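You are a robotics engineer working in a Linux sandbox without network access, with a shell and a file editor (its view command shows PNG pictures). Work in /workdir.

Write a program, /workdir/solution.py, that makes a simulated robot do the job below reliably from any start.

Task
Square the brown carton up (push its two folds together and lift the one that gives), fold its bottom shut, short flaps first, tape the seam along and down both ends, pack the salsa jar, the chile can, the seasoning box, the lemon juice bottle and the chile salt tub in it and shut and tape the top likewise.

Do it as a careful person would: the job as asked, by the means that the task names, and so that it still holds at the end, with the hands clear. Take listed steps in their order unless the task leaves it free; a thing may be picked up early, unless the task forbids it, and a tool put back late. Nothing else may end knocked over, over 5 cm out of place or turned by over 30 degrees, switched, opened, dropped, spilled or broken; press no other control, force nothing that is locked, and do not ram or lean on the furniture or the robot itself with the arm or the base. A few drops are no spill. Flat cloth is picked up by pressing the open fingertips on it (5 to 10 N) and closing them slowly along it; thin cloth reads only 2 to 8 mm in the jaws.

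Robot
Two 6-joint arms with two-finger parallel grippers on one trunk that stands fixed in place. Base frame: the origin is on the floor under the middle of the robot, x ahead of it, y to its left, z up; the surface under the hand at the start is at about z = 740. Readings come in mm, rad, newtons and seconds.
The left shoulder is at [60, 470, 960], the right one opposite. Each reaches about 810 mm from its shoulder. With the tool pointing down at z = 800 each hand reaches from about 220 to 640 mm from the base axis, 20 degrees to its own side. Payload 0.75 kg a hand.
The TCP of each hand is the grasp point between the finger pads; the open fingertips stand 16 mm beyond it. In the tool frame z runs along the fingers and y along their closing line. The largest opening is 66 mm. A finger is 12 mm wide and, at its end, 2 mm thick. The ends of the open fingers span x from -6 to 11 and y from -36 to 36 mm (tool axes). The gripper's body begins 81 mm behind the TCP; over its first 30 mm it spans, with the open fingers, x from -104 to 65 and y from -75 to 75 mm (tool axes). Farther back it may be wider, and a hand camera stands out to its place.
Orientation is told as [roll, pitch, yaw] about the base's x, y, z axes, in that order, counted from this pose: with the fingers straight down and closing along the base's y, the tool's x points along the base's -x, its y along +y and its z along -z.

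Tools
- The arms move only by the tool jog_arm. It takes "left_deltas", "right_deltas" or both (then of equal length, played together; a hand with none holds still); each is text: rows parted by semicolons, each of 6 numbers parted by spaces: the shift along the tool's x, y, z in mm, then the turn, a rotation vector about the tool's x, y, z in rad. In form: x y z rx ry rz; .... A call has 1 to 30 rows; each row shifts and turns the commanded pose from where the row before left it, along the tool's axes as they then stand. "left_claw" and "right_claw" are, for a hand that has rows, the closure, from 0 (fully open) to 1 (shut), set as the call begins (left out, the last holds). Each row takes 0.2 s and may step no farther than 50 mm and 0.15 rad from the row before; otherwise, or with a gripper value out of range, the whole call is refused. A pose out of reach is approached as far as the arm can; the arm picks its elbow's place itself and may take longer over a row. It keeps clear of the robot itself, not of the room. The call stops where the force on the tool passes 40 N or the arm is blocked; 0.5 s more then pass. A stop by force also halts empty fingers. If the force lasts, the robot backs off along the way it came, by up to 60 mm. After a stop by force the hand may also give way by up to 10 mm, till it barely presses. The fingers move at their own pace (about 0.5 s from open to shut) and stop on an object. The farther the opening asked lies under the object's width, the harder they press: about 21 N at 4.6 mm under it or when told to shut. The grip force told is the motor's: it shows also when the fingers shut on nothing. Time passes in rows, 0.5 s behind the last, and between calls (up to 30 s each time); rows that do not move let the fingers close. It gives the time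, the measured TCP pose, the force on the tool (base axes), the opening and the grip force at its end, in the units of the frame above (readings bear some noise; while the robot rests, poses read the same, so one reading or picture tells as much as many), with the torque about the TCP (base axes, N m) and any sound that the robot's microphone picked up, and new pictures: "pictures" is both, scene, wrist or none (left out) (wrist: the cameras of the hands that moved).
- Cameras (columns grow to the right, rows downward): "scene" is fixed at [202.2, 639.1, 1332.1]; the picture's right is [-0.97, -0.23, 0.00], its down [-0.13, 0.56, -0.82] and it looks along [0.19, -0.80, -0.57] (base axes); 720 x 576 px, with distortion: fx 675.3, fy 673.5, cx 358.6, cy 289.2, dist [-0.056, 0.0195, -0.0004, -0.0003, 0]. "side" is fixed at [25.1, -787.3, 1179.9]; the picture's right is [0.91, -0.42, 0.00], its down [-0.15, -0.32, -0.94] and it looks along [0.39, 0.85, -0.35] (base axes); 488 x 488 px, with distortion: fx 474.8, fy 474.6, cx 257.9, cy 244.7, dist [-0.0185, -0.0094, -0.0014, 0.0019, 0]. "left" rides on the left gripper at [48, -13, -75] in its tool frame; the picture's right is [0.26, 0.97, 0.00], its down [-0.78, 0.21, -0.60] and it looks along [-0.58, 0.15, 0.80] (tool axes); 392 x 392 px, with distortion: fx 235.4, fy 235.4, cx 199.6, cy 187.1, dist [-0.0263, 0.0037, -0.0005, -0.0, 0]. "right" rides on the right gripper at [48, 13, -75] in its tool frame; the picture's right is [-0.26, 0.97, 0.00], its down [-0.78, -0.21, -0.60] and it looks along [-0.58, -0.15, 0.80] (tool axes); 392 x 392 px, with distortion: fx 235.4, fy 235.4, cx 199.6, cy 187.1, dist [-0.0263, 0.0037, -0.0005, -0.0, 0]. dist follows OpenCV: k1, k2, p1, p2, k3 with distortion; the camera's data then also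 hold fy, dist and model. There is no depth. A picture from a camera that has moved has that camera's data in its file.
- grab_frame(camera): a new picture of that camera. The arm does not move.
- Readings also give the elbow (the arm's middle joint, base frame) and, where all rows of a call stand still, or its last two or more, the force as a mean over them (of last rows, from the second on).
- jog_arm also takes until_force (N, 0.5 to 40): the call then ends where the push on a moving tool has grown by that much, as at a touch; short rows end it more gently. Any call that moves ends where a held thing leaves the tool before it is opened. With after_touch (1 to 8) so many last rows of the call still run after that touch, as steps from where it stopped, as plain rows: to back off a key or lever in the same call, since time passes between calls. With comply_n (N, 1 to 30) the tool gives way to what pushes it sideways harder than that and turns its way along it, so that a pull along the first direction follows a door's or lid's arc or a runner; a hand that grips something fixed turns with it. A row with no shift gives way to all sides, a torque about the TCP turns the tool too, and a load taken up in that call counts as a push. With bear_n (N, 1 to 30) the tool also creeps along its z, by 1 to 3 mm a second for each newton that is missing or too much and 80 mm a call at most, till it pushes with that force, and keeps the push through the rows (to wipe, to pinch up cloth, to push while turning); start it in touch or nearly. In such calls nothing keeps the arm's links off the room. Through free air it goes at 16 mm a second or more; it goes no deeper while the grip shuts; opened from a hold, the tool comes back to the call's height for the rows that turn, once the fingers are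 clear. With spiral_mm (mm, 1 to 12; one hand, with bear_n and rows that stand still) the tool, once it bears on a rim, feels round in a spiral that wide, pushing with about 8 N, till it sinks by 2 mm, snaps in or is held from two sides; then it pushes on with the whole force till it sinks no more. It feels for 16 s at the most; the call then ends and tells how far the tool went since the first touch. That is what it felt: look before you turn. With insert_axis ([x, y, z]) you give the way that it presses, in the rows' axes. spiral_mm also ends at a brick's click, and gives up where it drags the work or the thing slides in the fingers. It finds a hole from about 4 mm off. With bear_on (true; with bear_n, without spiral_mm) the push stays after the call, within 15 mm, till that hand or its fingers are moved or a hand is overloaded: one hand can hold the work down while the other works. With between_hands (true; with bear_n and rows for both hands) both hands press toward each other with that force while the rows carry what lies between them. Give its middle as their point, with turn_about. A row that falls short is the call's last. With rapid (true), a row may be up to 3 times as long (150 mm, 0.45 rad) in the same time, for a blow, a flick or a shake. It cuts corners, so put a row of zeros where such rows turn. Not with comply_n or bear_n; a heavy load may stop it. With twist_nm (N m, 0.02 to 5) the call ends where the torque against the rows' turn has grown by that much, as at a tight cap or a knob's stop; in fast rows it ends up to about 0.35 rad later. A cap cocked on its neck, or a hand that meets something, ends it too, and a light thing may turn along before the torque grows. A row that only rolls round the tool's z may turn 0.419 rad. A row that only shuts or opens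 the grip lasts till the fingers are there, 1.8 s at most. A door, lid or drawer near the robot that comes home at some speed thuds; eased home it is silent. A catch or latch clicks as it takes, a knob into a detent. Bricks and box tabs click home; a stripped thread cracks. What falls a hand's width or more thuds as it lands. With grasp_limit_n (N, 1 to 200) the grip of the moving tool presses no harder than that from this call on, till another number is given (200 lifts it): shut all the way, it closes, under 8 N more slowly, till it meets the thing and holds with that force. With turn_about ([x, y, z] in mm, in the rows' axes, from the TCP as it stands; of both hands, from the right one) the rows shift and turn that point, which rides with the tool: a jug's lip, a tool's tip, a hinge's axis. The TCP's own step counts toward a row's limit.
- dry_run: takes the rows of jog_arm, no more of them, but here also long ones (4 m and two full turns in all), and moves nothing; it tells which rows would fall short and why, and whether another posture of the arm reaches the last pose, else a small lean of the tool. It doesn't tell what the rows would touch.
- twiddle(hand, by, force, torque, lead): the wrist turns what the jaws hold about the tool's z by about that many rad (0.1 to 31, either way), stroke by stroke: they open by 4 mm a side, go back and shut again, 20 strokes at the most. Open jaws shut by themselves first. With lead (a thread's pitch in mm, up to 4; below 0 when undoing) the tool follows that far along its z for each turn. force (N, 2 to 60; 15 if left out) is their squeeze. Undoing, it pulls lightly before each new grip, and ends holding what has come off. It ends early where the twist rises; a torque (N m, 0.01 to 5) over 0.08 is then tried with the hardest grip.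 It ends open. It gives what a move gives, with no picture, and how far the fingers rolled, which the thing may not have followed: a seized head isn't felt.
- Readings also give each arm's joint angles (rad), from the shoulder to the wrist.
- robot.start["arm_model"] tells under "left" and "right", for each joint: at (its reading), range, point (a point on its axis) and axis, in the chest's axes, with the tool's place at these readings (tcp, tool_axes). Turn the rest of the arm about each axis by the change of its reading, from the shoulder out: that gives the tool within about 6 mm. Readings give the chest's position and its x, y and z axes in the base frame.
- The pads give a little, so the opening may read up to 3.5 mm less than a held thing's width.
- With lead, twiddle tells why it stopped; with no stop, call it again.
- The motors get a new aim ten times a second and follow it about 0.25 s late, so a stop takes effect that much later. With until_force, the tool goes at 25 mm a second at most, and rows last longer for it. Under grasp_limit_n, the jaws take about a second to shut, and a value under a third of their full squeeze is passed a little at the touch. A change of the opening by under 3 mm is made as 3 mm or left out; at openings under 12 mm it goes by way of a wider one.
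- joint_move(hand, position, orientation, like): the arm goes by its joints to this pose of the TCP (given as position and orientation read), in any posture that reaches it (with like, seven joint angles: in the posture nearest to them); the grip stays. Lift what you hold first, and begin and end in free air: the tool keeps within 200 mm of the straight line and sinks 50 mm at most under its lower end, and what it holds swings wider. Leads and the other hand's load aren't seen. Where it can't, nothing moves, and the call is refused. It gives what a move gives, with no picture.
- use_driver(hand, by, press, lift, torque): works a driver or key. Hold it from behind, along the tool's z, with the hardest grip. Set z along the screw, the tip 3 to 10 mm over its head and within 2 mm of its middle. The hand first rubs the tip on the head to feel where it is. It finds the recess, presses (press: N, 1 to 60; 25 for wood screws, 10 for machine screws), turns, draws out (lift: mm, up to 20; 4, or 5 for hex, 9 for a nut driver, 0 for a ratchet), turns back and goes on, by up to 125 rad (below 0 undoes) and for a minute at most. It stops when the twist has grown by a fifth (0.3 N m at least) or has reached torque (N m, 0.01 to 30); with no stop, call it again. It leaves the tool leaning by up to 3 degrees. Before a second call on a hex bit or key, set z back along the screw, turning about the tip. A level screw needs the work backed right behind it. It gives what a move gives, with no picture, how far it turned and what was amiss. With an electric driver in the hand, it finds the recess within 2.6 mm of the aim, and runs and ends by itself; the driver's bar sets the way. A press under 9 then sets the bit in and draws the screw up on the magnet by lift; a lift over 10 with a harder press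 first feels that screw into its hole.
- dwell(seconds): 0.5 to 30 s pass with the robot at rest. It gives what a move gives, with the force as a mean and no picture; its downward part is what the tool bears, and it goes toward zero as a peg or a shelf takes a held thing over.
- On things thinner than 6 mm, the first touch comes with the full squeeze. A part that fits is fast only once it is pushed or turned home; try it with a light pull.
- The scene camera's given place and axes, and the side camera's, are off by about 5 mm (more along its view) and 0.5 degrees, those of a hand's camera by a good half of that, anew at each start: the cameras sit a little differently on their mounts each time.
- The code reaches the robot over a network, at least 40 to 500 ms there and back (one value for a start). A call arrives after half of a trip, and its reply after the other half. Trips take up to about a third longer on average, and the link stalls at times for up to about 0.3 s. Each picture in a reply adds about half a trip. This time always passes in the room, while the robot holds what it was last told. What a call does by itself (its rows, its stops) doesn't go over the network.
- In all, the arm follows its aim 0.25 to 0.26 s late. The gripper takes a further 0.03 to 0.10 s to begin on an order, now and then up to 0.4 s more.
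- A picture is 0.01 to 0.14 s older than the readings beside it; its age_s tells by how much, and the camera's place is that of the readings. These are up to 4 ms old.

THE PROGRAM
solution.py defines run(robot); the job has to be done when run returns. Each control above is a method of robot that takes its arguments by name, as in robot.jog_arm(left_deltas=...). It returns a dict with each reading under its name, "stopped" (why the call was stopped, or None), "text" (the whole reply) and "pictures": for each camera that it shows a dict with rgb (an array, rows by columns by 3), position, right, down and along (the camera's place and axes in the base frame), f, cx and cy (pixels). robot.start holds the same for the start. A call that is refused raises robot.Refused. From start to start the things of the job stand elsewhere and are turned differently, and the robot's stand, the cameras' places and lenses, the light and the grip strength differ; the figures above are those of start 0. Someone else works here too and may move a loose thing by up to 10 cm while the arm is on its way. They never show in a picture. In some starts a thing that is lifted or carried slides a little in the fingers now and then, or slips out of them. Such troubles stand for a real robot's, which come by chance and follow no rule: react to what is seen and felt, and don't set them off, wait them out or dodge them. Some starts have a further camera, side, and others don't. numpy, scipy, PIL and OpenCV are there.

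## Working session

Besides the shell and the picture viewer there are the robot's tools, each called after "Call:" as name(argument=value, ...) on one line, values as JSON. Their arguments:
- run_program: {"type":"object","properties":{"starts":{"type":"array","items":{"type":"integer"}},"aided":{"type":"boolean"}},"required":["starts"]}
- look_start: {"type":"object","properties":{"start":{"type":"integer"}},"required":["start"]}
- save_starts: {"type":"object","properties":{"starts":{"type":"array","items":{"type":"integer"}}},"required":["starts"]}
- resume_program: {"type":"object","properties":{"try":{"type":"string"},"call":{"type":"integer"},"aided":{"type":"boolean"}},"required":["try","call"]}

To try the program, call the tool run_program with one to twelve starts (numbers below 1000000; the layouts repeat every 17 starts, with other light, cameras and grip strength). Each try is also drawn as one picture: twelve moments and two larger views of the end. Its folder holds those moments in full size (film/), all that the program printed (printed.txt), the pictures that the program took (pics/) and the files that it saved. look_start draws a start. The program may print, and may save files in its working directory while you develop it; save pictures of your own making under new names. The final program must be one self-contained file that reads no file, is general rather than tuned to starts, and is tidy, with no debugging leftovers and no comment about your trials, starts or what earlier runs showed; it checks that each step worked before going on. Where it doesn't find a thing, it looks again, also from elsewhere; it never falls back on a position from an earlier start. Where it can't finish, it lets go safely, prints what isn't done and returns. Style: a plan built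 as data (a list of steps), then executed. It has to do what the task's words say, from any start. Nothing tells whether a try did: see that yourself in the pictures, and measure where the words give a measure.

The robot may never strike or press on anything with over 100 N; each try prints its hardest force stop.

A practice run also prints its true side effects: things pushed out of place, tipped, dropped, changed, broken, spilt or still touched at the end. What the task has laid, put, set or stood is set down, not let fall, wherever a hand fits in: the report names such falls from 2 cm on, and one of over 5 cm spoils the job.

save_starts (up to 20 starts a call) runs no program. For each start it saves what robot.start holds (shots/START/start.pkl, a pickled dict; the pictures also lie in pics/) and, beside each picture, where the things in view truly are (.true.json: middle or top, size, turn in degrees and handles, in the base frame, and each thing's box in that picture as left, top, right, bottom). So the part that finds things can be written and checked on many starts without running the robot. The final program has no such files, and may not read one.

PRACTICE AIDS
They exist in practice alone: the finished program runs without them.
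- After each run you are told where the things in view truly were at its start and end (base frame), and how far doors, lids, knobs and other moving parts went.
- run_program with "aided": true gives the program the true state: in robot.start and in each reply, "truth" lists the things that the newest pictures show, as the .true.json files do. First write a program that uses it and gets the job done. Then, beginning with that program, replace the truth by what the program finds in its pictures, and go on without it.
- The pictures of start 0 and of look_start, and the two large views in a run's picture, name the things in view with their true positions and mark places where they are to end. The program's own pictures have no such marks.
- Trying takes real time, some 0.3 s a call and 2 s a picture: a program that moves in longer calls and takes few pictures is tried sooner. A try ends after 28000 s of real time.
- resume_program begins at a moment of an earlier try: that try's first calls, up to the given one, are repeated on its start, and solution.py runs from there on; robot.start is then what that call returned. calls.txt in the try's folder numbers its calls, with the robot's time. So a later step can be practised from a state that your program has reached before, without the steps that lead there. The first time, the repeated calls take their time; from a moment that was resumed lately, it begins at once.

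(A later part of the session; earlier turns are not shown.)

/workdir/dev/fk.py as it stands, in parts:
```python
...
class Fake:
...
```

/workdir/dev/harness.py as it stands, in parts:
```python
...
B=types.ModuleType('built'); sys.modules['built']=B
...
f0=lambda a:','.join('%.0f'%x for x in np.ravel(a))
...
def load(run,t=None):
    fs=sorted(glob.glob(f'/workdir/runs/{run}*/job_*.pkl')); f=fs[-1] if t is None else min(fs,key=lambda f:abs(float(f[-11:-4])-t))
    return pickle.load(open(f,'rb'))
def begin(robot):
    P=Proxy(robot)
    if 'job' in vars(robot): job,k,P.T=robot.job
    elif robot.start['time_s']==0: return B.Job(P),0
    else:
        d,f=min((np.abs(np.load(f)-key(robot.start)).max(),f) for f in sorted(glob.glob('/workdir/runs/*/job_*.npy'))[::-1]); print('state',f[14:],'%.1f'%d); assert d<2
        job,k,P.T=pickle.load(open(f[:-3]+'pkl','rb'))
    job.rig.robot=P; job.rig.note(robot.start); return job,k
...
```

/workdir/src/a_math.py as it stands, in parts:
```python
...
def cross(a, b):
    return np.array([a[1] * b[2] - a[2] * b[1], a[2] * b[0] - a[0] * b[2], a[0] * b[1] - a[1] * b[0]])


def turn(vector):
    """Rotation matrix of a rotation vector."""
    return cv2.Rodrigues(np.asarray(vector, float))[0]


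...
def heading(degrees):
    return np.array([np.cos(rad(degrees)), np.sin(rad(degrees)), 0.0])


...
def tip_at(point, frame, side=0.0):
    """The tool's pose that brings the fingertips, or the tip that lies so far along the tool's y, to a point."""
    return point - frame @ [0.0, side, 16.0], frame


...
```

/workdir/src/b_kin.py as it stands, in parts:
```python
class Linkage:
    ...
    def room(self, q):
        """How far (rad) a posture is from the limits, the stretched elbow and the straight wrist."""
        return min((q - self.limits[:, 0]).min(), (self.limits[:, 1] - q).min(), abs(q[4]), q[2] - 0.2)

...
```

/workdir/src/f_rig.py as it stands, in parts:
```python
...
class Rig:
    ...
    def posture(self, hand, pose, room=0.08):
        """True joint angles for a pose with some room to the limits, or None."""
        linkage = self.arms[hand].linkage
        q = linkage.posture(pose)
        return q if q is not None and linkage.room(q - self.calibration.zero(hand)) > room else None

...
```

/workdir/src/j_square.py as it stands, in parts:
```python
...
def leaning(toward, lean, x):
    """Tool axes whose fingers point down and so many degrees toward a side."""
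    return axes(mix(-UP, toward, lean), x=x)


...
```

```bash
cd /workdir; cat src/h_job.py src/i_carry.py src/j_square.py src/z_plan.py
```

```text
class Job:
    """What is known of the things on the table, and the rig that works on them."""

    def __init__(self, robot):
        self.rig = Rig(robot)
        self.arms = self.rig.arms
        self.carton, self.gun, self.groceries = None, tape_gun(), {thing.name: thing for thing in groceries()}
        self.pictures, self.site = [], None

    def views(self, pictures):
        return [(picture, self.rig.calibration.camera(picture)) for picture in pictures]

    def look(self, station):
        """Pictures by the hands of a station."""
        self.rig.travel(station, claw={hand: 66 for hand in station})
        return [self.rig.picture(hand) for hand in station]

    def rest(self, *hands):
        self.rig.travel({hand: rest_pose(hand) for hand in hands or HANDS})

    def note(self, thing):
        self.rig.things[thing.name] = thing.blocks()

    def believe(self, carton):
        self.carton = carton
        self.rig.things['carton'] = carton.blocks()

    def viewpoint(self, hand, at, distance=290.0, azimuths=(60, 90, 120), elevations=(55, 68)):
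        """A pose near the present one from which a hand's camera sees a point; azimuths count toward its side."""
        rig, found = self.rig, []
        for azimuth, elevation, side in itertools.product(azimuths, elevations, range(0, 360, 45)):
            pose = view_pose(hand, at + distance * mix(heading(-SIDE[hand] * azimuth), UP, elevation), at, heading(side))
            if rig.posture(hand, pose, 0.15) is not None:
                found.append((rig.effort(hand, pose), pose))
        for _, pose in sorted(found, key=lambda one: one[0]):
            if rig.workable(hand, [pose], but=()) > 30:
                return pose
        raise Trouble(f'the {hand} hand cannot get a view')

    def locate(self, pictures, angles, reach, tilt=False):
        """The fit of the carton to pictures; `angles` gives the range of each angle that is not known."""
        views, carton = self.views(pictures), self.carton
        if reach > 40:
            carton = search(views, carton, reach, 32, 8.0)[0]
        spread = {'x': 10, 'y': 10, 'yaw': 4, **({'z': 5, 'roll': 4, 'pitch': 4} if tilt else {})}
        for attempt in range(2):
            if attempt == 0 and reach:
                carton = search(views, carton, min(reach, 24), 10, 4.0)[0]
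            for name, (low, high) in angles.items():
                carton = scan(views, carton, name, np.arange(low, high + 1, 3.0 if name == 'walls' else 4.0))
            fit = Fit(self.rig.calibration, pictures, carton, {**spread, **dict.fromkeys(angles, 6)}).refine()
            carton = fit.carton
            if not angles:
                break
        return fit

    def observe(self, angles=None, hands=HANDS, reach=24, tilt=False, **where):
        """Look at the carton with the hands' cameras and bring what is believed of it up to date."""
        angles, pictures = angles or {}, []
        for distance, reach in ((290, reach), (350, 130)):
            pictures += self.look({hand: self.viewpoint(hand, self.carton.middle, distance, **where) for hand in hands})
            pictures += [self.rig.picture(camera) for camera in self.rig.fixed_cameras if reach > 40]
            fit = self.locate(pictures, angles, reach, tilt)
            if fit.score() > 0.42 and fit.counts.sum() > 60:
                self.believe(fit.carton)
                return fit
        raise Trouble('the carton is not where it should be')

    def seek(self, thing, near=None, floor=TABLE_Z):
        """Look for a thing again, from ever more places."""
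        taken = [block for other in [self.gun, *self.groceries.values()] if other is not thing and other.foot is not None
                 for block in other.blocks()]
        spots = [(430, 200), (430, -150), (560, 200), (560, -150), (280, 280), (300, -330)]
        pictures = [self.rig.picture(camera) for camera in self.rig.fixed_cameras]
        for at in ([] if near is None else [near] * 2) + [np.array([*spot, TABLE_Z]) for spot in spots]:
            hand = 'left' if at[1] > -20 else 'right'
            azimuths = (90, 130, 170) if len(pictures) % 2 else (50, 90, 130)
            pictures += self.look({hand: self.viewpoint(hand, at, 300, azimuths)})
            if any(thing.find(self.views(pictures), z, taken=taken) for z in {floor, TABLE_Z}):
                self.note(thing)
                return
            if hand == 'right':
                self.rest(hand)
        raise Trouble(f'the {thing.name} was not found')


def mirrored(hand, place, at, side):
    """A view that is given for the left hand, for either hand."""
    flip = np.array([1, -SIDE[hand], 1])
    return view_pose(hand, place * flip, np.array([*at, TABLE_Z]) * flip, heading(side) * flip)


def balance_colours(job):
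    """Take each camera's colour cast from how it shows the flat carton."""
    points = job.carton.middle + Block((0, 0, 0), (150, 100, 5)).skin(20) @ job.carton.frame.T
    for camera, cast in job.rig.casts.items():
        tones = [np.empty((0, 3))]
        for picture, pose in job.views(picture for picture in job.pictures if picture.camera == camera):
            pixels, depth = picture.project(points, pose)
            tones.append(picture.sample(picture.tones, pixels[None])[0][picture.shows(pixels, depth)])
        if len(np.vstack(tones)) > 60:
            cast[:] = np.clip(np.median(np.vstack(tones), axis=0)[1:] - [0.24, 0.38], -0.08, 0.08)


def find_flat_carton(job, pictures):
    """The best fit of the flat carton to pictures whose cameras may be some degrees off."""
    guesses = [search([view], flat_carton((350, -60), -90), (130, 200), 48, 8.0) for view in job.views(pictures)]
    guesses.sort(key=lambda guess: -sum(score for other, score in guesses + [guess] if norm(other.middle - guess[0].middle) < 45))
    fits = []
    for guess, _ in guesses[:3]:
        fits.append(Fit(job.rig.calibration, job.pictures, guess, {'x': 25, 'y': 25, 'yaw': 5}).from_afar())
        if fits[-1].score() > 0.5:
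            break
    return max(fits, key=Fit.score)


def survey(job):
    """Look over the table, find the flat carton, and learn from its edges what the readings are off by."""
    rig = job.rig
    rig.things['unknown'] = [Block((450, 0, TABLE_Z), (300, 500, 90)), Block((700, 0, 900), (90, 500, 200))]
    for hand in HANDS:
        rig.anchor(hand)
    job.pictures = job.look({hand: mirrored(hand, (330, 300, 1040), (540, 170), 0) for hand in HANDS})
    over = job.look({hand: mirrored(hand, (250, 170, 1090), (420, 40), 0) for hand in HANDS})
    over += job.look({hand: mirrored(hand, (230, 360, 1070), (370, at), 0) for hand, at in (('left', 200), ('right', 290))})
    fixed = [rig.picture(camera) for camera in rig.fixed_cameras]
    job.pictures += over + fixed
    fit = find_flat_carton(job, over[:2] + fixed)
    require(fit.score() > 0.35, 'the flat carton was not found')
    middle = fit.carton.middle
    for hand in HANDS[::-1]:
        flip = np.array([1, -SIDE[hand], 1])
        for place, side in (((30, 90, 170), 45), ((-90, 90, 170), 0), ((-90, 100, 160), 135), ((30, 90, 160), 225), ((-90, 260, 240), 270)):
            pose = view_pose(hand, middle + place * flip, middle, heading(side) * flip)
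            if (rig.workable(hand, [pose], but=(), room=0.12) or 0) > 20:
                job.pictures += job.look({hand: pose})
    fit = Fit(rig.calibration, job.pictures, fit.carton, {'x': 25, 'y': 25, 'yaw': 5}).from_afar()
    require(fit.score() > 0.45, 'the edges of the flat carton do not fit')
    fit.keep()
    job.believe(fit.carton)
    balance_colours(job)


def find_things(job):
    """Find the tape gun and the groceries."""
    views, taken = job.views(job.pictures), []
    for thing in [job.gun, *job.groceries.values()]:
        if not thing.find(views[:8] if thing is job.gun else views, taken=taken):
            job.seek(thing)
        job.note(thing)
        taken += thing.blocks()
    behind = max(thing.foot[0] for thing in job.groceries.values())
    job.rig.things['unknown'] = [Block((behind + 150, 0, 960), (70, 500, 130)), Block((behind + 130, 0, 800), (70, 500, 60))]
    roll = job.gun.blocks()[1].middle
    job.site = np.array([305.0, np.clip(roll[1] + 410, 20, 140), TABLE_Z])
    job.pictures = []
def grasps(thing, leans):
    """Poses that take an upright thing from above, the fingers closing level; a lean above 0 has the camera low."""
    depth = 36.0 if thing.parts[-1][0] == 'green' else 18.0
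    closings = (thing.yaw + 90, thing.yaw - 90) if thing.period else range(0, 360, 20)
    return [(thing.foot + (thing.height - depth) * UP, axes(mix(-UP, -heading(closing + 90), lean), y=heading(closing)))
            for closing in closings for lean in leans]


def best_grasp(job, thing, hands, leans):
    """The hand and pose that take a thing with the most room around, and that room."""
    rig, found = job.rig, []
    for hand in hands:
        for pose in grasps(thing, leans):
            if rig.posture(hand, pose, 0.15) is not None:
                room = rig.workable(hand, [backed(pose, 75), pose, raised(pose, 60)], but=(thing.name, 'table', 'carton'), room=0.12)
                cost = 1.5 * rig.effort(hand, pose) + 20 * (1 + pose[1][2, 2]) + 4 * (SIDE[hand] * thing.foot[1] > 0)
                found += [] if room is None else [(min(room, 16) - cost, room, hand, pose)]
    require(found, f'the {thing.name} is out of reach')
    _, room, hand, pose = max(found, key=lambda one: one[0])
    return hand, pose, room


def pick(job, thing, choose):
    """Take a thing in the grasp that `choose` gives, looking at it last thing before. Returns the hand."""
    rig = job.rig
    for attempt in range(5):
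        hand, pose = choose()
        arm, before, yaw = job.arms[hand], thing.foot, thing.yaw
        if norm(job.arms[OTHER[hand]].pose[0] - pose[0]) < 300:
            job.rest(OTHER[hand])
        if not thing.find(job.views(job.look({hand: backed(pose, 75)})), before[2], near=before):
            job.seek(thing, before, before[2])
            continue
        job.note(thing)
        swing = wrap(thing.yaw - yaw, 180)
        if norm(thing.foot - before) > 12 or abs(swing) > 12:
            continue
        pose = pose[0] + thing.foot - before, about(2, rad(swing)) @ pose[1]
        rig.go({hand: backed(pose, 48)})
        rig.settle(hand, within=1.5)
        rig.go({hand: pose}, step=14)
        rig.claw({hand: 0}, rows=2)
        if abs(arm.gap - thing.grip + 2) < 7:
            place, frame = arm.pose
            thing.hold = (thing.foot - place) @ frame, frame.T @ about(2, rad(thing.yaw))
            arm.load = [(block.skin(16) - place) @ frame for block in thing.blocks()]
            del rig.things[thing.name]
            return hand
        rig.go({hand: pose}, {hand: pose}, {hand: backed(pose, 90)}, claw={hand: 66})
    raise Trouble(f'the {thing.name} could not be taken')


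def carried_to(thing, foot, yaw):
    """The tool's pose that stands a held thing upright at a place."""
    frame = about(2, rad(yaw)) @ thing.hold[1].T
    return foot - frame @ thing.hold[0], frame


def holds(job, hand, thing):
    """Whether a hand still has a thing; if not, it is looked for where it fell."""
    arm = job.arms[hand]
    if arm.gap > thing.grip - 14:
        return True
    arm.load = []
    job.rig.shift({hand: 40.0}, claw={hand: 66})
    under = level(arm.pose[0]) + TABLE_Z * UP
    job.seek(thing, under, LEDGE_Z)
    return False


def put(job, hand, thing, foot, yaw, gap=66.0):
    """Set a held thing down from just above its place, and leave it."""
    rig, pose = job.rig, carried_to(thing, foot, yaw)
    rig.go({hand: raised(pose, 14.0)}, step=22)
    rig.go({hand: pose}, step=5, push={hand: -2.0 * UP})
    rig.go({hand: pose}, claw={hand: gap})
    thing.foot, thing.yaw, job.arms[hand].load = foot, yaw, []
    rig.go({hand: backed(pose, 70)}, step=25)
    job.note(thing)


def parking_place(job, hand, thing):
    """A free place on the ledge beside the robot, and the yaw that a held thing is to have there."""
    rig, found = job.rig, []
    others = [other.foot for other in job.groceries.values() if other is not thing]
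    for x, y, swing in itertools.product((105, 15, -75), range(190, 331, 35), range(-180, 180, 30)):
        foot = np.array([x, -SIDE[hand] * y, LEDGE_Z])
        pose = carried_to(thing, foot, thing.yaw + swing)
        if all(norm(level(foot - other)) > 88 for other in others) and rig.posture(hand, pose, 0.2) is not None:
            found.append((rig.effort(hand, pose) + x / 150, foot, thing.yaw + swing, pose))
    for _, foot, yaw, pose in sorted(found, key=lambda one: one[0]):
        if (rig.workable(hand, [raised(pose, 30.0), pose, backed(pose, 70)], but=('ledge',), room=0.15) or 0) > 12:
            return foot, yaw
    raise Trouble(f'there is no room to put the {thing.name} aside')


def work_space(job):
    """Blocks that the carton and the hands will pass through."""
    start, end = job.carton, flat_carton(job.site + 70 * heading(-90), -90)
    sweep = [Block(start.middle + (end.middle - start.middle) * k, (190, 140, 50),
                   about(2, rad(-90 + (1 - k) * wrap(bearing(start.frame[:, 0]) + 90)))) for k in np.linspace(0, 1, 5)]
    return sweep + [Block(job.site + [0, -60, 0], (140, 280, 100)), Block(job.site + [160, 0, 0], (85, 95, 100))]


def clear_table(job):
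    """Put the groceries that stand in the way on the ledge."""
    rig, space = job.rig, work_space(job)
    for attempt in range(9):
        in_way = [thing for thing in job.groceries.values() if thing.foot[2] == TABLE_Z
                  and min(block.distance(part.skin(12)).min() for block in space for part in thing.blocks()) < 0]
        if not in_way:
            return
        leans = (-32, -22, -11, 0, 11, 22)
        options = {thing: best_grasp(job, thing, HANDS, leans) for thing in in_way}
        thing = max(options, key=lambda one: min(options[one][2], 14) - one.foot[0] / 200)
        hand = pick(job, thing, lambda: best_grasp(job, thing, HANDS, leans)[:2])
        rig.shift({hand: 30.0}, step=12)
        if holds(job, hand, thing):
            foot, yaw = parking_place(job, hand, thing)
            rig.travel({hand: raised(carried_to(thing, foot, yaw), 30.0)}, pace=0.85)
            if holds(job, hand, thing):
                put(job, hand, thing, foot, yaw)
    raise Trouble('the table could not be cleared')
def front_wall(carton):
    """The middle of the lying carton's lowest wall, on the table, and the ways to its right fold and its far flaps."""
    along = unit(level(carton.frame[:, 0]))
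    return level(carton.plates()[0][0]) + TABLE_Z * UP, along, cross(UP, along)


def leaning(toward, lean, x):
    """Tool axes whose fingers point down and so many degrees toward a side."""
    return axes(mix(-UP, toward, lean), x=x)


def pressing(middle, along, height):
    """Both hands' shut fingertips on the flat carton, where it lies on the table."""
    return {hand: tip_at(middle + at * along + height * UP, leaning(-SIDE[hand] * along, 25, -cross(UP, along)))
            for hand, at in (('left', -70), ('right', 90))}


def straighten(job):
    """Slide the flat carton, under two fingertips, to where both hands can work on it."""
    rig = job.rig
    for attempt in range(4):
        job.observe(reach=12)
        middle, along, _ = front_wall(job.carton)
        swing = wrap(-90 - bearing(along))
        if abs(middle[0] - job.site[0] - 3) < 9 + attempt and abs(middle[1] - job.site[1]) < 18 and abs(swing) < 4 + attempt:
            return
        rig.travel(pressing(middle, along, 40), claw=dict.fromkeys(HANDS, 0))
        down = dict.fromkeys(HANDS, -7.0 * UP)
        rig.go(pressing(middle, along, 10), step=10, push=down)
        grip = {hand: job.arms[hand].tip() for hand in HANDS}
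        way = [pressing(middle + (job.site - middle) * k, heading(bearing(along) + swing * k), 10) for k in (0.33, 0.67, 1)]
        rig.go(*way, step=14, swing=0.07, push=down)
        tips = {hand: job.arms[hand].tip() for hand in HANDS}
        rig.go({hand: raised(job.arms[hand].pose, 2.0) for hand in HANDS})
        rig.shift(dict.fromkeys(HANDS, 50.0))
        turned = wrap(bearing(tips['right'] - tips['left']) - bearing(grip['right'] - grip['left']))
        centre = sum(tips.values()) / 2 + about(2, rad(turned)) @ (job.carton.middle - sum(grip.values()) / 2)
        job.believe(flat_carton(centre, bearing(along) + turned))
    raise Trouble('the flat carton could not be slid into place')


def hold_lower_flap(job):
    """Press the left fingertips on the narrow strip by which the lower far flap sticks out under the upper one."""
    rig, arm = job.rig, job.arms['left']
    middle, along, far = front_wall(job.carton)
    frame = leaning(-far, 33, -along)
    edge = -2.0 * np.sign(frame[:, 1] @ far)

    def probe(out):
        point = middle + 15 * along + out * far
        rig.go({'left': tip_at(point + 19 * UP, frame, edge)}, step=20)
        rig.settle('left', within=0.8, tries=3)
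        rig.go({'left': tip_at(point + 5 * UP, frame, edge)}, step=5, push={'left': -5.0 * UP})
        return (arm.tip(edge) - middle) @ far, arm.tip(edge)[2]

    rig.travel({'left': tip_at(middle + 15 * along + 116 * far + 45 * UP, frame, edge)}, claw={'left': 0})
    (inside, top), outside, aim = probe(115), 130.0, 121.5
    for attempt in range(7):
        out, height = probe(aim)
        if 4 < top - height < 10.3:
            rig.go({'left': arm.pose}, step=2, push={'left': -15.0 * UP})
            return
        inside, outside = (max(inside, out), outside) if top - height <= 4 else (inside, min(outside, out))
        aim = min(inside + 2.5, (inside + outside) / 2) if outside > 129 or outside - inside < 7 else outside - 2.5
    raise Trouble('the lower flap could not be held')


def lifting(crease, along, angle, radius, height=4.0):
    """The right hand's lower finger at the right wall's outer fold, as the wall stands at an angle."""
    point = crease + height * UP + radius * mix(along, UP, angle)
    return {'right': tip_at(point, leaning(-along, 25, -cross(UP, along)), -34)}


def start_fold(job):
    """Hold the flat carton down and lift its right fold until it keeps a gap."""
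    rig = job.rig
    for attempt in range(4):
        middle, along, far = front_wall(job.carton)
        crease = middle + 105 * along + 35 * far
        rig.travel(lifting(crease, along, 0, 154, 40), claw={'right': 66})
        hold_lower_flap(job)
        rig.go(lifting(crease, along, 0, 154, 6), step=15)
        rig.settle('right')
        rig.go(lifting(crease, along, 0, 148, 2), lifting(crease, along, 0, 127, 2), step=5)
        rig.go(*[lifting(crease, along, angle, 122) for angle in (8, 16, 26, 36, 44)], step=6)
        rig.go(lifting(crease, along, 30, 136), lifting(crease, along, 12, 140), lifting(crease, along, 12, 170), step=10)
        rig.shift({'left': 30 * far + 50 * UP, 'right': 60 * UP})
        job.believe(job.carton.set({'walls': 12.0}))
        job.observe({'walls': (2, 32)})
        if job.carton.angles['walls'] > 7.5:
            return
    raise Trouble('the carton could not be started')


def square_up(job):
    """Push the two folds together, lifting the right one, and bend the walls past square so that they stay so."""
    rig = job.rig
    for attempt in range(3):
        middle, along, _ = front_wall(job.carton)
        begin, crease = job.carton.angles['walls'], middle + 100 * along
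        stop = [tip_at(middle - 118 * along + height * UP, leaning(along, 42, -along)) for height in (50, 5)]
        rig.travel({'left': stop[0], **lifting(crease, along, begin, 168, 40)}, claw=dict.fromkeys(HANDS, 66))
        rig.go({'left': stop[1], **lifting(crease, along, begin - 7, 162)}, step=12, push={'left': -5.0 * UP})
        rig.go(lifting(crease, along, begin - 7, 130), step=6)
        rig.go(*[lifting(crease, along, angle, 122) for angle in range(int(begin) + 8, 105, 12)], lifting(crease, along, 105, 122), step=10)
        rig.go({'left': raised(stop[1], 30 * UP - 60 * along)}, {'left': raised(stop[1], 170 * UP - 130 * along)})
        rig.go(lifting(crease, along, 120, 114), lifting(crease, along, 135, 106), step=10)
        rig.go(lifting(crease, along, 120, 112), lifting(crease, along, 90, 118), step=12)
        rig.shift({'right': 70 * along + 20 * UP}, step=20)
        job.believe(job.carton.set({'walls': 79.0}).changed(dict(zip('xy', -8 * along))))
        job.observe({'walls': (10, 100)})
        if job.carton.angles['walls'] > 70:
            return
    raise Trouble('the carton does not stay square')
PLAN = [
    ('find the carton', survey),
    ('find the tape gun and the groceries', find_things),
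    ('make room on the table', clear_table),
    ('slide the flat carton into place', straighten),
    ('lift the right fold', start_fold),
    ('square the carton up', square_up),
]
```

```bash
cd /workdir; cat src/e_fit.py src/g_things.py dev/harness.py dev/sim0.py dev/try.py
```

```text
class Calibration:
    """What the readings are off by: each joint's zero and each camera's seat."""
    SLOTS = {'left': slice(0, 12), 'right': slice(12, 24), 'scene': slice(24, 30), 'side': slice(30, 36)}
    SPREAD = np.array(([0.04] * 6 + [3.0] * 3 + [0.006] * 3) * 2 + ([6.0] * 3 + [0.009] * 3) * 2)

    def __init__(self, linkages):
        self.linkages = linkages
        self.value, self.weight = np.zeros(36), np.diag(self.SPREAD ** -2)

    def zero(self, hand):
        return self.value[self.SLOTS[hand]][:6]

    def camera(self, picture, value=None):
        """Where a picture was truly taken from."""
        value = (self.value if value is None else value)[self.SLOTS[picture.camera]]
        place, frame = picture.told
        if picture.joints is not None:
            read, true = (self.linkages[picture.camera].pose(picture.joints + k * value[:6]) for k in (0, 1))
            swing = true[1] @ read[1].T
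            place, frame = true[0] + swing @ (place - read[0]), swing @ frame
        return shifted((place, frame), value[-6:])

    def effect(self, picture):
        """How a camera moves, in its own axes, with each of the values."""
        pose, effect = self.camera(picture), np.zeros((6, 36))
        for k in range(36)[self.SLOTS[picture.camera]]:
            step = self.SPREAD[k] * 1e-3
            other = self.camera(picture, self.value + step * np.eye(36)[k])
            effect[:, k] = np.r_[(other[0] - pose[0]) @ pose[1], turn_of(pose[1].T @ other[1])] / step
        return effect


class Fit:
    """The carton, and with it the calibration, fitted to the edges in some pictures.

    `spread` names what is free of the carton, with how far it may be off. Each picture has a small slip of its own.
    """
    SLIP = np.array([0.8] * 3 + [0.003] * 3)
    NUDGE = np.array([0.05] * 3 + [1e-4] * 3)

    def __init__(self, calibration, pictures, carton, spread):
        self.calibration, self.pictures, self.carton, self.spread = calibration, pictures, carton, spread
        self.moved, self.value = np.zeros(len(spread)), calibration.value.copy()
        self.slips = np.zeros((len(pictures), 6))
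        self.effects = [calibration.effect(picture) for picture in pictures]
        self.scores, self.counts, self.weight = np.zeros(len(pictures)), np.zeros(len(pictures)), None

    def pose(self, k):
        return shifted(self.calibration.camera(self.pictures[k], self.value), self.slips[k])

    def across(self, outline, points, pose):
        """How far points lie from an outline's own, in pixels along its normals."""
        return ((outline.picture.project(points, pose)[0] - outline.pixels) * outline.normal).sum(1)

    def camera_slopes(self, outline, plates, pose):
        points = outline.points(plates)
        return np.column_stack([self.across(outline, points, shifted(pose, step))
                                for step in np.diag(self.NUDGE)]) / self.NUDGE

    def swivel(self, k, limit):
        """Turn one camera by up to so much (rad), to where the most edges fit."""
        plates, pose = self.carton.plates(), self.pose(k)
        outline = Outline(self.pictures[k], pose, plates)
        if len(outline.pixels) < 20:
            return
        reach = int(limit * self.pictures[k].focal[0] * 1.5) + 2
        score = cv2.GaussianBlur(outline.response(reach)[0], (5, 1), 1.2)
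        steps = np.linspace(-limit, limit, 29)
        turns = np.array(list(itertools.product(steps, steps, steps[::2])))
        shifts = np.rint(turns @ self.camera_slopes(outline, plates, pose)[:, 3:].T).astype(int)
        fits = score[np.arange(len(score)), np.clip(shifts + reach, 0, 2 * reach)].mean(1)
        self.slips[k, 3:] += turns[fits.argmax()]

    def step(self, sigma, looseness=1.0):
        """One round: find the edges within about sigma pixels and move everything toward them."""
        free, views = len(self.spread), len(self.pictures)
        size = free + 36 + 6 * views
        slack = np.outer(np.broadcast_to(looseness, views), self.SLIP).ravel()
        weight = np.diag(np.r_[np.array(list(self.spread.values()), float) ** -2, np.zeros(36), slack ** -2])
        weight[free:free + 36, free:free + 36] = self.calibration.weight
        pull = -weight @ np.r_[self.moved, self.value - self.calibration.value, self.slips.ravel()]
        plates = self.carton.plates()
        others = [self.carton.changed({name: 0.1}).plates() for name in self.spread]
        for k, picture in enumerate(self.pictures):
            pose = self.pose(k)
            outline = Outline(picture, pose, plates)
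            self.counts[k] = len(outline.pixels)
            if self.counts[k] < 8:
                continue
            found, sure = outline.match(sigma)
            sure = sure / (1 + (found / sigma) ** 2)
            slopes, camera = np.zeros((len(found), size)), self.camera_slopes(outline, plates, pose)
            for i, other in enumerate(others):
                slopes[:, i] = self.across(outline, outline.points(other), pose) / 0.1
            slopes[:, free:free + 36] = camera @ self.effects[k]
            slopes[:, free + 36 + 6 * k:free + 42 + 6 * k] = camera
            weight += slopes.T @ (slopes * sure[:, None]) / 4
            pull += slopes.T @ (sure * found) / 4
            self.scores[k] = sure.mean()
        change = np.linalg.solve(weight, pull)
        self.carton = self.carton.changed(dict(zip(self.spread, change)))
        self.moved += change[:free]
        self.value += change[free:free + 36]
        self.slips += change[free + 36:].reshape(views, 6)
        self.weight = weight

    def refine(self, sigmas=(3, 2, 1.5, 1.2, 1.2)):
        for sigma in sigmas:
            self.step(sigma)
        return self

    def score(self):
        return float(self.scores @ self.counts / max(self.counts.sum(), 1))

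    def doubt(self):
        return dict(zip(self.spread, np.sqrt(np.diag(np.linalg.inv(self.weight)))))

    def keep(self):
        """Let the calibration keep what these pictures show."""
        free = len(self.spread)
        self.calibration.value = self.value.copy()
        self.calibration.weight = np.linalg.inv(np.linalg.inv(self.weight)[free:free + 36, free:free + 36])

    def from_afar(self):
        """Fit with cameras that may be some degrees off; those that fit a wrong edge count less and less."""
        hands = np.array([picture.joints is not None for picture in self.pictures])
        for k in range(len(hands)):
            self.swivel(k, 0.11 if hands[k] else 0.035)
        for sigma in (4, 3, 2, 2, 1.5):
            self.step(sigma, 20.0)
        for floor in (10, 6, 4, 2, 2, 1):
            self.step(1.5, np.hypot(floor, np.linalg.norm(self.slips / self.SLIP, axis=1) / 1.5))
        self.slips[np.linalg.norm(self.slips / self.SLIP, axis=1) > 4] = 0
        return self.refine((4, 3, 2, 1.5, 1.2, 1.2))


def search_scores(picture, pose, carton, xs, ys, yaws):
    """How well the carton's edges fit a picture when it is shifted and turned: sums and counts, by yaw, x and y."""
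    plates = carton.plates()
    outline = Outline(picture, pose, plates, 22.0, whole=True)
    reach = 0.6 * (xs[1] - xs[0]) * picture.focal[0] / norm(carton.middle - pose[0])
    maps, local = picture.edge_maps(int(np.clip(round(reach), 1, 6))), outline.points(plates) - carton.middle
    shifts = np.array([(x, y, 0) for x in xs for y in ys], np.float32)[:, None]
    sums, counts = [], []
    for yaw in yaws:
        points, along = (v @ about(2, rad(yaw)).T for v in (local, outline.along))
        points = points + carton.middle
        tangent = picture.project(points + along, pose)[0] - picture.project(points, pose)[0]
        way = np.rint(np.arctan2(tangent[:, 1], tangent[:, 0]) * 8 / np.pi).astype(int) % 8
        pixels, depth = picture.project(points + shifts, pose)
        seen, at = picture.shows(pixels, depth), np.clip(pixels + 0.5, 0, picture.size - 1).astype(int)
        sums.append((maps[way, at[..., 1], at[..., 0]] * seen).sum(1))
        counts.append(seen.sum(1))
    return (np.array(v).reshape(len(yaws), len(xs), len(ys)) for v in (sums, counts))


def search(views, carton, reach, swing, step=6.0):
    """The carton moved to where its edges best fit some pictures (each with its pose), and how well they do."""
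    xs, ys = (np.arange(-r, r + 0.1, step) for r in np.broadcast_to(reach, 2))
    yaws = np.arange(-swing, swing + 0.1, step / 2)
    sums, counts = np.sum([list(search_scores(*view, carton, xs, ys, yaws)) for view in views], axis=0)
    scores = sums / (counts + 25)
    k, i, j = np.unravel_index(scores.argmax(), scores.shape)
    return carton.changed({'x': xs[i], 'y': ys[j], 'yaw': yaws[k]}), float(scores.max())


def scan(views, carton, name, angles):
    """The carton with one of its angles set to the value whose edges best fit some pictures."""
    def fit(angle):
        plates, total = carton.set({name: angle}).plates(), 0.0
        for view in views:
            outline = Outline(*view, plates, 14.0)
            if len(outline.pixels):
                moving = outline.index == 4 + FLAPS.index(name) if name in FLAPS else True
                total += ((outline.response(2)[0].max(1) - 0.45) * moving).sum()
        return total
    return carton.set({name: max(angles, key=fit)})
def lathe(*rings, at=(0.0, 0.0)):
    """Points on rings, each given by its radius and height."""
    return np.array([[*at, z] + radius * heading(angle) for radius, z in rings for angle in range(0, 360, 15)])


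class Thing:
    """A loose thing: coloured convex parts, listed from the lowest up, and blocks to keep clear of."""

    def __init__(self, name, parts, solids, grip, period=0, mark=0):
        self.name, self.parts, self.solids, self.grip, self.period, self.mark = name, parts, solids, grip, period, mark
        self.height = max(solid.middle[2] + solid.half[2] for solid in solids)
        self.foot, self.yaw = None, 0.0

    def blocks(self, foot=None, yaw=None):
        foot, frame = self.foot if foot is None else foot, about(2, rad(self.yaw if yaw is None else yaw))
        return [Block(foot + frame @ solid.middle, solid.half, frame, solid.rounding) for solid in self.solids]

    def match(self, views, foot, yaw, reach, step):
        """The best place within reach of a guess, how well the colours fit there (up to 1) and how much was seen."""
        offsets = np.arange(-reach, reach + 0.01, step)
        shifts = np.stack(np.meshgrid(offsets, offsets, [0.0], indexing='ij'), -1)[:, :, 0]
        parts = [foot + points @ about(2, rad(yaw)).T for _, points in self.parts]
        middle, total, seen = np.vstack(parts).mean(0), np.zeros(shifts.shape[:2]), 0.0
        for picture, pose, evidence in views:
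            pixels, depth = picture.project(np.vstack(parts), pose)
            if depth.min() < 70 or not picture.shows(pixels, depth, 0).any():
                continue
            moves = picture.project(middle + shifts, pose)[0] - picture.project(middle, pose)[0]
            pad = int(min(np.abs(moves).max(), 150)) + 2
            low = np.maximum(np.floor(pixels.min(0)).astype(int) - 1, -pad)
            size = np.minimum(np.ceil(pixels.max(0)).astype(int) + 2, picture.size + pad) - low
            labels = np.zeros(size[::-1] * 2, np.uint8)
            for k, points in enumerate(parts):
                outline = np.rint(((picture.project(points, pose)[0] - low) * 2 + 0.5) * 16).astype(np.int32)
                cv2.fillConvexPoly(labels, cv2.convexHull(outline), k + 1, shift=4)
            weight, fits = depth.mean() / picture.focal[0], 0
            for k, colour in ((k, colour) for k, (colour, _) in enumerate(self.parts) if colour):
                mask = cv2.resize((labels == k + 1).astype(np.float32), None, fx=0.5, fy=0.5, interpolation=cv2.INTER_AREA)
                fits = fits + cv2.matchTemplate(cut(evidence[colour], low - pad, size + 2 * pad), mask, cv2.TM_CCORR)
                seen += weight * (mask * cut(evidence['open'], low, size)).sum()
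            total += weight * picture.sample(fits, moves + pad)
        best = np.unravel_index(total.argmax(), total.shape)
        return foot + shifts[best], total[best] / (seen + 250), seen

    def refine(self, views, foot, yaw, swing):
        """Place, yaw and score near a guess."""
        for reach, step, turns in ((30, 2.0, np.arange(-swing, swing + 1, 15)), (8, 1.0, (-8, -4, 0, 4, 8)), (3, 0.5, (-2, -1, 0, 1, 2))):
            found = [(*self.match(views, foot, yaw + by, reach, step), yaw + by) for by in (turns if self.period else [0])]
            foot, score, _, yaw = max(found, key=lambda one: one[1])
            if score < 0.15:
                break
        return foot, yaw, score

    def guesses(self, views, floor):
        """Places where the colour of the marking part shows."""
        (colour, points), places = self.parts[self.mark], []
        middle = (points.min(0) + points.max(0)) / 2
        for picture, pose, evidence in views:
            mask = cv2.morphologyEx((evidence[colour] > 0.5).astype(np.uint8), cv2.MORPH_CLOSE, np.ones((5, 5), np.uint8))
            _, _, stats, centres = cv2.connectedComponentsWithStats(mask)
            for area, centre in zip(stats[1:, 4], centres[1:]):
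                ray = picture.rays(centre, pose)[0]
                distance = (floor + middle[2] - pose[0][2]) / min(ray[2], -0.1)
                place, area = pose[0] + ray * distance - middle, area * (distance / picture.focal[0]) ** 2
                if 200 < area < 14000 and -100 < place[0] < 740 and abs(place[1]) < 480:
                    places.append(level(place) + floor * UP)
        places.sort(key=lambda place: -sum(norm(place - other) < 25 for other in places))
        return [place for k, place in enumerate(places) if all(norm(place - other) > 18 for other in places[:k])][:16]

    def find(self, views, floor=TABLE_Z, near=None, taken=(), enough=0.4):
        """Look for the thing in pictures, each with its pose, outside the blocks taken; tells whether it was found."""
        colours = {colour for colour, _ in self.parts if colour}
        views = [(picture, pose, {'open': np.float32(picture.blind == 0), **{colour: picture.evidence(colour) for colour in colours}})
                 for picture, pose in views]
        found = [] if near is None else [self.refine(views, near, self.yaw, 0)]
        if not found or found[0][2] < enough + 0.15:
            found += [self.refine(views, place, 0.0, min(self.period / 2, 45 if self.period == 360 else 90))
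                      for place in self.guesses(views, floor) if near is None or norm(place - near) < 150]
        found = [one for one in found if all(block.distance(one[0] + 20 * UP) > 8 for block in taken)]
        foot, yaw, self.score = max(found, key=lambda one: one[2], default=(None, 0, 0))
        if self.score > enough:
            self.foot, self.yaw = foot, yaw
        return self.score > enough


def cut(image, low, size):
    """A window of an image, with zeros beyond its borders."""
    return cv2.warpAffine(image, np.float32([[1, 0, -low[0]], [0, 1, -low[1]]]), (int(size[0]), int(size[1])), flags=cv2.INTER_NEAREST)


def can(radius, height, at=(0.0, 0.0)):
    return Block((*at, height / 2), (radius, radius, height / 2), rounding=radius)


def groceries():
    box = Block((0, 0, 39), (38, 17, 39))
    return [
        Thing('salsa jar', [('red', lathe((26, 1), (28, 6), (28, 56), (25, 66))), ('yellow', lathe((25.5, 66), (25.5, 76)))], [can(28, 76)], 56),
        Thing('chile can', [('green', lathe((27, 1), (27, 59))), ('grey', lathe((27, 59), (27, 60)))], [can(27, 60)], 54),
        Thing('seasoning box', [('blue', box.corners())], [box], 34, 180),
        Thing('lemon juice bottle', [('yellow', lathe((20, 0), (21, 4), (21, 55), (10, 68))), ('green', lathe((9.5, 68), (9.5, 84)))], [can(21, 84)], 42),
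        Thing('chile salt tub', [('orange', lathe((20.5, 0), (20.5, 67))), ('black', lathe((21.5, 67), (21.5, 82)))], [can(21.5, 82)], 43)]


def tape_gun():
    """The tape gun lying on its side; its x runs from the handle to the roller."""
    handle = Block((-89, -17, 29), (64, 10, 15))
    roll = (36.0, 8.5)
    parts = [('red', handle.corners()), (None, lathe((54, 5), (54, 53), at=roll)), ('red', lathe((38, 53), (38, 54), at=roll))]
    return Thing('tape gun', parts, [handle, can(54, 58, roll), Block((115, -35, 28), (40, 30, 28))], 20, 360, 2)
"""dev runner: runs PLAN steps, saves the job after each step for resumes, logs truth"""
import sys,types,pickle,glob,time,resource,traceback,os
import numpy as np
resource.setrlimit(resource.RLIMIT_CPU,(900,900))
B=types.ModuleType('built'); sys.modules['built']=B
for _f in sorted(glob.glob('/workdir/src/*.py')): exec(compile(open(_f).read(),_f,'exec'),B.__dict__)
globals().update({k:v for k,v in B.__dict__.items() if not k.startswith('__')})
np.set_printoptions(precision=1,suppress=True,linewidth=220)
f0=lambda a:','.join('%.0f'%x for x in np.ravel(a))
class Proxy:
    def __init__(s,robot): s.robot=robot; s.start=s.last=robot.start; s.Refused=robot.Refused; s.T={}; s.fresh={}; s.log=[]
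    def __getattr__(s,n):
        if n.startswith('__'): raise AttributeError(n)
        def call(**k):
            r=getattr(s.robot,n)(**k); s.last=r if 'time_s' in r else s.last
            if n=='grab_frame': s.fresh={t['name']:t for t in r.get('truth') or []}; s.T.update(s.fresh)
            if r.get('stopped'): print('  STOP',r['time_s'],r['stopped'][:150])
            for l in r.get('text','').split('\n'):
                if 'heard' in l or 'short' in l: print('  ',r['time_s'],l[:150])
            s.log.append((n,k,{a:b for a,b in r.items() if a not in('pictures','text')})); return r
        return call
def key(r): return np.r_[r['time_s']/1.5,np.r_[r['left_joint angles'],r['right_joint angles']]/.01]
def save(job,k):
    P=job.rig.robot; job.rig.robot=None
    if type(P.robot).__name__!='Fake':
        pickle.dump((job,k,P.T),open('job_%07.1f.pkl'%P.last['time_s'],'wb')); np.save('job_%07.1f.npy'%P.last['time_s'],key(P.last)); pickle.dump(P.log,open('log.pkl','wb'))
    job.rig.robot=P
B.Picture.__getstate__=lambda s:{k:v for k,v in s.__dict__.items() if k!='tones'}
def _set(s,d):
    s.__dict__.update(d); l=np.log(cv2.GaussianBlur(s.rgb.astype(np.float32),(0,0),0.8)+10); s.tones=np.dstack([l.mean(-1),l[...,0]-l[...,1],l[...,1]-l[...,2]])
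B.Picture.__setstate__=_set
def load(run,t=None):
    fs=sorted(glob.glob(f'/workdir/runs/{run}*/job_*.pkl')); f=fs[-1] if t is None else min(fs,key=lambda f:abs(float(f[-11:-4])-t))
    return pickle.load(open(f,'rb'))
def begin(robot):
    P=Proxy(robot)
    if 'job' in vars(robot): job,k,P.T=robot.job
    elif robot.start['time_s']==0: return B.Job(P),0
    else:
        d,f=min((np.abs(np.load(f)-key(robot.start)).max(),f) for f in sorted(glob.glob('/workdir/runs/*/job_*.npy'))[::-1]); print('state',f[14:],'%.1f'%d); assert d<2
        job,k,P.T=pickle.load(open(f[:-3]+'pkl','rb'))
    job.rig.robot=P; job.rig.note(robot.start); return job,k
def truth(job,tag='',cam=None):
    P=job.rig.robot
    if cam: P.grab_frame(camera=cam)
    T=P.fresh; c=T.get('brown carton'); o=f"{tag} t={P.last['time_s']:.0f} "
    if c: o+=f"C {f0(c['centre'])} y{c['yaw']:.0f} t{c['tilt']} "
    w=[180-t['now'] if 'back' in n else t['now'] for n,t in T.items() if n.endswith('wall')]
    if w: o+='a=%.0f'%w[0]
    o+=''.join(f" {''.join(x[0] for x in n.split()[2:4]).upper()}={t['now']:.0f}" for n,t in sorted(T.items()) if 'flap' in n and abs(t['now'])>2.5)
    for h in getattr(job,'watch',()):
        a=job.arms[h]; o+=f" |{h[0]} tip {f0(a.tip())} d{f0(a.target[0]-a.pose[0])} F{f0(a.force)} g{a.gap:.0f}"
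    print(o)
def belief(job):
    c=job.carton
    if c is not None: print('   belief C',f0(c.plates()[0][0]),'y%.0f'%bearing(c.frame[:,0]),'up',c.frame[2].round(2),'a=%.0f'%c.angles['walls'],' '.join(f"{''.join(x[0] for x in n.split()).upper()}={a:.0f}" for n,a in sorted(c.angles.items()) if n!='walls' and abs(a)>2.5))
def steps(job,k,last=99):
    P=job.rig.robot
    for i in range(k,min(last+1,len(B.PLAN))):
        name,fn,*a=B.PLAN[i]; c0=time.process_time(); t0=P.last['time_s']
        try: fn(job,*a)
        except Exception: print('FAILED',i,name); print(''.join(traceback.format_exc().splitlines(True)[-9:])); save(job,i); truth(job); belief(job); return False
        save(job,i+1); truth(job,f"== {i} {name} ({P.last['time_s']-t0:.0f}s, cpu {time.process_time()-c0:.0f}) t={P.last['time_s']}"); belief(job)
    return True
"""kinematic dry run of the whole plan from a start with true places: python3 dev/sim0.py LAST START..."""
exec(open('/workdir/dev/fk.py').read())
import json
def truth0(s):
    T={}
    for f in glob.glob(f'/workdir/shots/{s%17}/pics/*.true.json'): T.update({t['name']:t for t in json.load(open(f))['things']})
    return T
GUN={0:(356,-383),3:(406,-283),5:(356,-383),7:(356,-283),10:(356,-333)}
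def fake_find(t,views,floor=740,near=None,**k):
    if t.foot is None:
        x=T.get('red tape gun' if 'gun' in t.name else t.name) or dict(centre=[356,-383 if T['brown carton']['centre'][1]<-20 else -333 if T['brown carton']['centre'][1]<40 else -283],yaw=5)
        t.foot=np.array([*x['centre'][:2],740.]); t.yaw=x['yaw'] if t.period else 0
    return True
B.Thing.find=fake_find; B.Job.observe=lambda s,angles=None,hands=HANDS,reach=0,tilt=0,**w:s.look({h:s.viewpoint(h,s.carton.middle,290,**w) for h in hands})
B.balance_colours=lambda j:0; B.Rig.picture=lambda s,c:None; B.Job.views=lambda s,p:[]
B.Fit=type('F',(),dict(__init__=lambda s,*a:setattr(s,'carton',flat_carton(M,yaw)),from_afar=lambda s:s,score=lambda s:1,keep=lambda s:0)); B.find_flat_carton=lambda *a:B.Fit()
_claw=B.Rig.claw
def claw(rig,o,**k):
    _claw(rig,o,**k)
    for h,g in o.items():
        for t in [job.gun,*job.groceries.values()]:
            if g==0 and t.foot is not None and min(b.distance(rig.arms[h].pose[0]) for b in t.blocks())<0: rig.arms[h].gap=rig.robot.robot.r[h+'_finger_gap']=t.grip-1
B.Rig.claw=claw
def hold(job):
    m,u,v=B.front_wall(job.carton); P=tip_at(m+15*u+121*v+5*UP,B.leaning(-v,33,-u)); job.rig.travel({'left':raised(P,40.)},claw={'left':0}); job.rig.go({'left':P})
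B.hold_lower_flap=hold
import io,contextlib
for s in map(int,sys.argv[2:]):
    T=truth0(s); yaw=T['brown carton']['yaw']; M=np.array(T['brown carton']['centre'])+70*heading(yaw); job,k=begin(Fake(s)); out=io.StringIO(); c=time.process_time()
    with contextlib.redirect_stdout(out): ok=steps(job,0,int(sys.argv[1]))
    L=out.getvalue().split('\n'); print(s,ok,' '.join(l.split('(')[1].split(',')[0] for l in L if l.startswith('==')),'cpu %.0f'%(time.process_time()-c),[f0(t.foot[:2]) for t in job.groceries.values() if t.foot is not None and t.foot[2]>800])
    if not ok: print('\n'.join(l[:170] for l in L[[i for i,l in enumerate(L) if 'FAILED' in l][0]:] if l.strip() and '^^' not in l and '~~' not in l and 'belief' not in l))
"""kinematic dry run of solution.py from a saved job: python3 dev/try.py RUN [TIME]"""
exec(open('/workdir/dev/fk.py').read())
sys.path.insert(0,'/workdir'); os.chdir('/tmp')
run=sys.argv[1]; J=load(run,float(sys.argv[2]) if len(sys.argv)>2 else None); n=int(glob.glob(f'/workdir/runs/{run}*')[0].split('start')[1])
import solution
if hasattr(B,'Job') and hasattr(B.Job,'observe'): B.Job.observe=lambda s,*a,**k:None
solution.run(Fake(n,J))
```

```bash
cd /workdir; cat dev/fk.py dev/fake.py | head -70; cat > /tmp/t1.py <<'E'
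exec(open('/workdir/dev/fk.py').read())
job,k=begin(Fake(7)); rig=job.rig; L=rig.arms['left'].linkage
for sy in (39,89):
  for yaw in (-90,-82):
    for lean in (28,31):
      o=[]
      for side in (0,15,25,35):
        u=heading(yaw); v=cross(UP,u); m=np.array([305,sy,740.])
        fr=turn(v*rad(-side))@B.leaning(-v,lean,-u)
        q=L.posture(tip_at(m+15*u+121*v+5*UP,fr))
        o.append('-' if q is None else '%.2f(%s)'%(L.room(q),f0(np.degrees(q[2:]))))
      print(sy,yaw,lean,fr[:,2].round(2),o)
E
timeout 60 python3 /tmp/t1.py
```

```text
"""kinematic stand-in for checking reach and routes"""
import sys; sys.path.insert(0,'/workdir/dev')
from harness import *
class Fake:
    fake=1
    class Refused(Exception): pass
    def __init__(s,n,job=None):
        s.start=pickle.load(open(f'/workdir/shots/{n%17}/start.pkl','rb')); s.r=dict(s.start); s.K={h:Linkage(h,s.start) for h in HANDS}
        s.q={h:np.array(s.r[h+'_joint angles'])[Linkage.JOINTS] for h in HANDS}; s.sag=np.array([0,-15,-7,0,0,0])/1e3
        if job:
            s.job=job; s.q={h:a.read for h,a in job[0].arms.items()}
            for h,a in job[0].arms.items(): s.r[h+'_joint angles']=list(np.insert(a.read,2,0)); s.r[h+'_finger_gap']=a.gap; a.told=a.read+s.sag
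            s.start=dict(s.r)
    def jog_arm(s,**k):
        for h in HANDS:
            if h+'_deltas' in k:
                q=s.q[h]+s.sag; P=s.K[h].pose(q); rows=k[h+'_deltas'].split(';'); m=3 if k.get('rapid') else 1
                for row in rows:
                    v=np.array(row.split(),float); assert norm(v[:3])<=50*m and norm(v[3:])<=.15*m; P=shifted(P,v); q=s.K[h].nearest(P,q)
                s.q[h]=q-s.sag; s.r[h+'_joint angles']=list(np.insert(s.q[h],2,0))
                if h+'_claw' in k: s.r[h+'_finger_gap']=66*(1-k[h+'_claw'])
        s.r['time_s']+=.2*len(rows)+.7; return dict(s.r)
    def joint_move(s,**k): return dict(s.r)
    def dwell(s,seconds): s.r['time_s']+=seconds; return dict(s.r)
    def grab_frame(s,camera): s.r['time_s']+=.4; return dict(pictures=s.r['pictures'])
"""kinematic stand-in: python3 dev/fake.py START  |  python3 dev/fake.py RUN TIME"""
import sys,glob; sys.path.insert(0,'/workdir/dev'); sys.path.insert(0,'/workdir')
from geo import *
class Refused(Exception): pass
class Fake:
    fake=1; Refused=Refused
    def __init__(s,a):
        if len(a)==1:
            s.start=pickle.load(open(f'/workdir/shots/{a[0]}/start.pkl','rb'))
            T={}
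            for f in glob.glob(f'/workdir/shots/{a[0]}/pics/*.true.json'): T.update({t['name']:t for t in json.load(open(f))['things']})
            s.truth=s.start['truth']=list(T.values()); st=s.start
        else:
            d=glob.glob(f'/workdir/runs/{a[0]}_*')[0]; L=pickle.load(open(d+'/replies.pkl','rb'))
            s.start=min(L,key=lambda r:abs(r['time_s']-float(a[1]))); st=pickle.load(open(f"/workdir/shots/{int(d.split('start')[1])%17}/start.pkl",'rb'))
            H=pickle.load(open(d+'/hist.pkl','rb')); ks=sorted(H); k=[k for k in ks if k[0]>=s.start['time_s']-0.01]
            s.truth=list(pickle.loads(H[k[min(1,len(k)-1)]])[1]['T'].values()); s.cmd0=pickle.loads(H[k[0]])[0]
        s.K={h:Kin(st['arm_model'][h],np.array(st['chest position'])) for h in('left','right')}
        s.r={k:v for k,v in s.start.items() if k!='pictures'}; s.cmd=getattr(s,'cmd0',None) or {h:pose(s.r,h) for h in s.K}
    def put(s,h,q):
        p,R=s.cmd[h]; s.r[h+'_position']=list(p); s.r[h+'_orientation']=list(R2rpy(R)); s.r[h+'_joint angles']=q7(q); s.r['stopped']=None; s.r['text']=''
    def jog_arm(s,**k):
        for h in s.K:
            if h+'_deltas' in k:
                p,R=s.cmd[h]; q=q6(s.r,h)
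                for row in k[h+'_deltas'].split(';'):
                    v=np.array(row.split(),float); p=p+R@v[:3]; R=R@rv(v[3:]); q,e=s.K[h].ik(p,R,q,15)
                    assert np.linalg.norm(v[:3])<=50.01 and np.linalg.norm(v[3:])<=0.1501,v
                s.cmd[h]=(p,R); s.put(h,q)
                if h+'_claw' in k: s.r[h+'_finger_gap']=66*(1-k[h+'_claw'])
        return dict(s.r)
    def joint_move(s,hand,position,orientation,like):
        s.cmd[hand]=(np.array(position),rpy2R(orientation)); s.put(hand,np.array(like)[[0,1,3,4,5,6]]); return dict(s.r)
    def dwell(s,seconds): return dict(s.r)
    def grab_frame(s,camera): return dict(s.r,truth=s.truth,pictures={camera:{}})
import solution, base, builtins
base.Bot.show=lambda s,tag='': print(tag.split()[0] if tag else '',end=' ')
solution.run(Fake(sys.argv[1:]))
39 -90 28 [-0.5 -0.5 -0.7] ['-', '-', '-0.03(33,36,86,-65)', '0.04(45,44,78,-77)']
39 -90 31 [-0.5 -0.5 -0.7] ['-', '-', '-0.16(19,37,94,-61)', '-0.03(38,45,84,-75)']
39 -82 28 [-0.4 -0.6 -0.7] ['-', '0.03(38,30,85,-53)', '0.13(52,38,74,-66)', '0.17(61,48,68,-79)']
39 -82 31 [-0.4 -0.6 -0.7] ['-', '-0.05(31,32,90,-52)', '0.07(47,39,79,-65)', '0.12(56,48,73,-78)']
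89 -90 28 [-0.5 -0.5 -0.7] ['-', '0.07(43,28,87,-63)', '0.14(53,36,79,-74)', '0.16(60,44,75,-86)']
89 -90 31 [-0.5 -0.5 -0.7] ['-', '-0.00(36,29,93,-62)', '0.08(48,36,84,-73)', '0.11(55,44,80,-84)']
89 -82 28 [-0.4 -0.6 -0.7] ['0.01(35,20,96,-45)', '0.18(56,30,78,-61)', '0.24(65,38,71,-73)', '0.26(72,48,67,-87)']
89 -82 31 [-0.4 -0.6 -0.7] ['-0.07(27,22,101,-45)', '0.14(52,31,83,-61)', '0.19(61,39,76,-73)', '0.22(68,48,72,-86)']
```

```bash
cd /workdir; cat > /tmp/t2.py <<'E'
import json,glob
for s in range(17):
    T={}
    for f in glob.glob(f'shots/{s}/pics/*.true.json'): T.update({t['name']:t for t in json.load(open(f))['things']})
    g=T.get('red tape gun',{}).get('centre')
    print(s,g and [round(x) for x in g[:2]],[(n[:12],[round(x) for x in t.get('centre',t.get('top',[]))],[round(x) for x in t.get('size',[])]) for n,t in T.items() if 'centre' in t and t['centre'][1]>240 and 'carton' not in n and not any(w in n for w in('salsa','chile','season','lemon'))])
E
python3 /tmp/t2.py
```

```text
0 [356, -383] []
1 None []
2 None []
3 [406, -283] []
4 None []
5 [356, -383] []
6 None []
7 [356, -283] []
8 None []
9 None []
10 [356, -333] []
11 None []
12 None []
13 None [('bamboo stake', [592, 520, 852], [6, 6, 200]), ('white pit co', [441, 580, 749], [56, 56, 18])]
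14 None []
15 None []
16 None []
```

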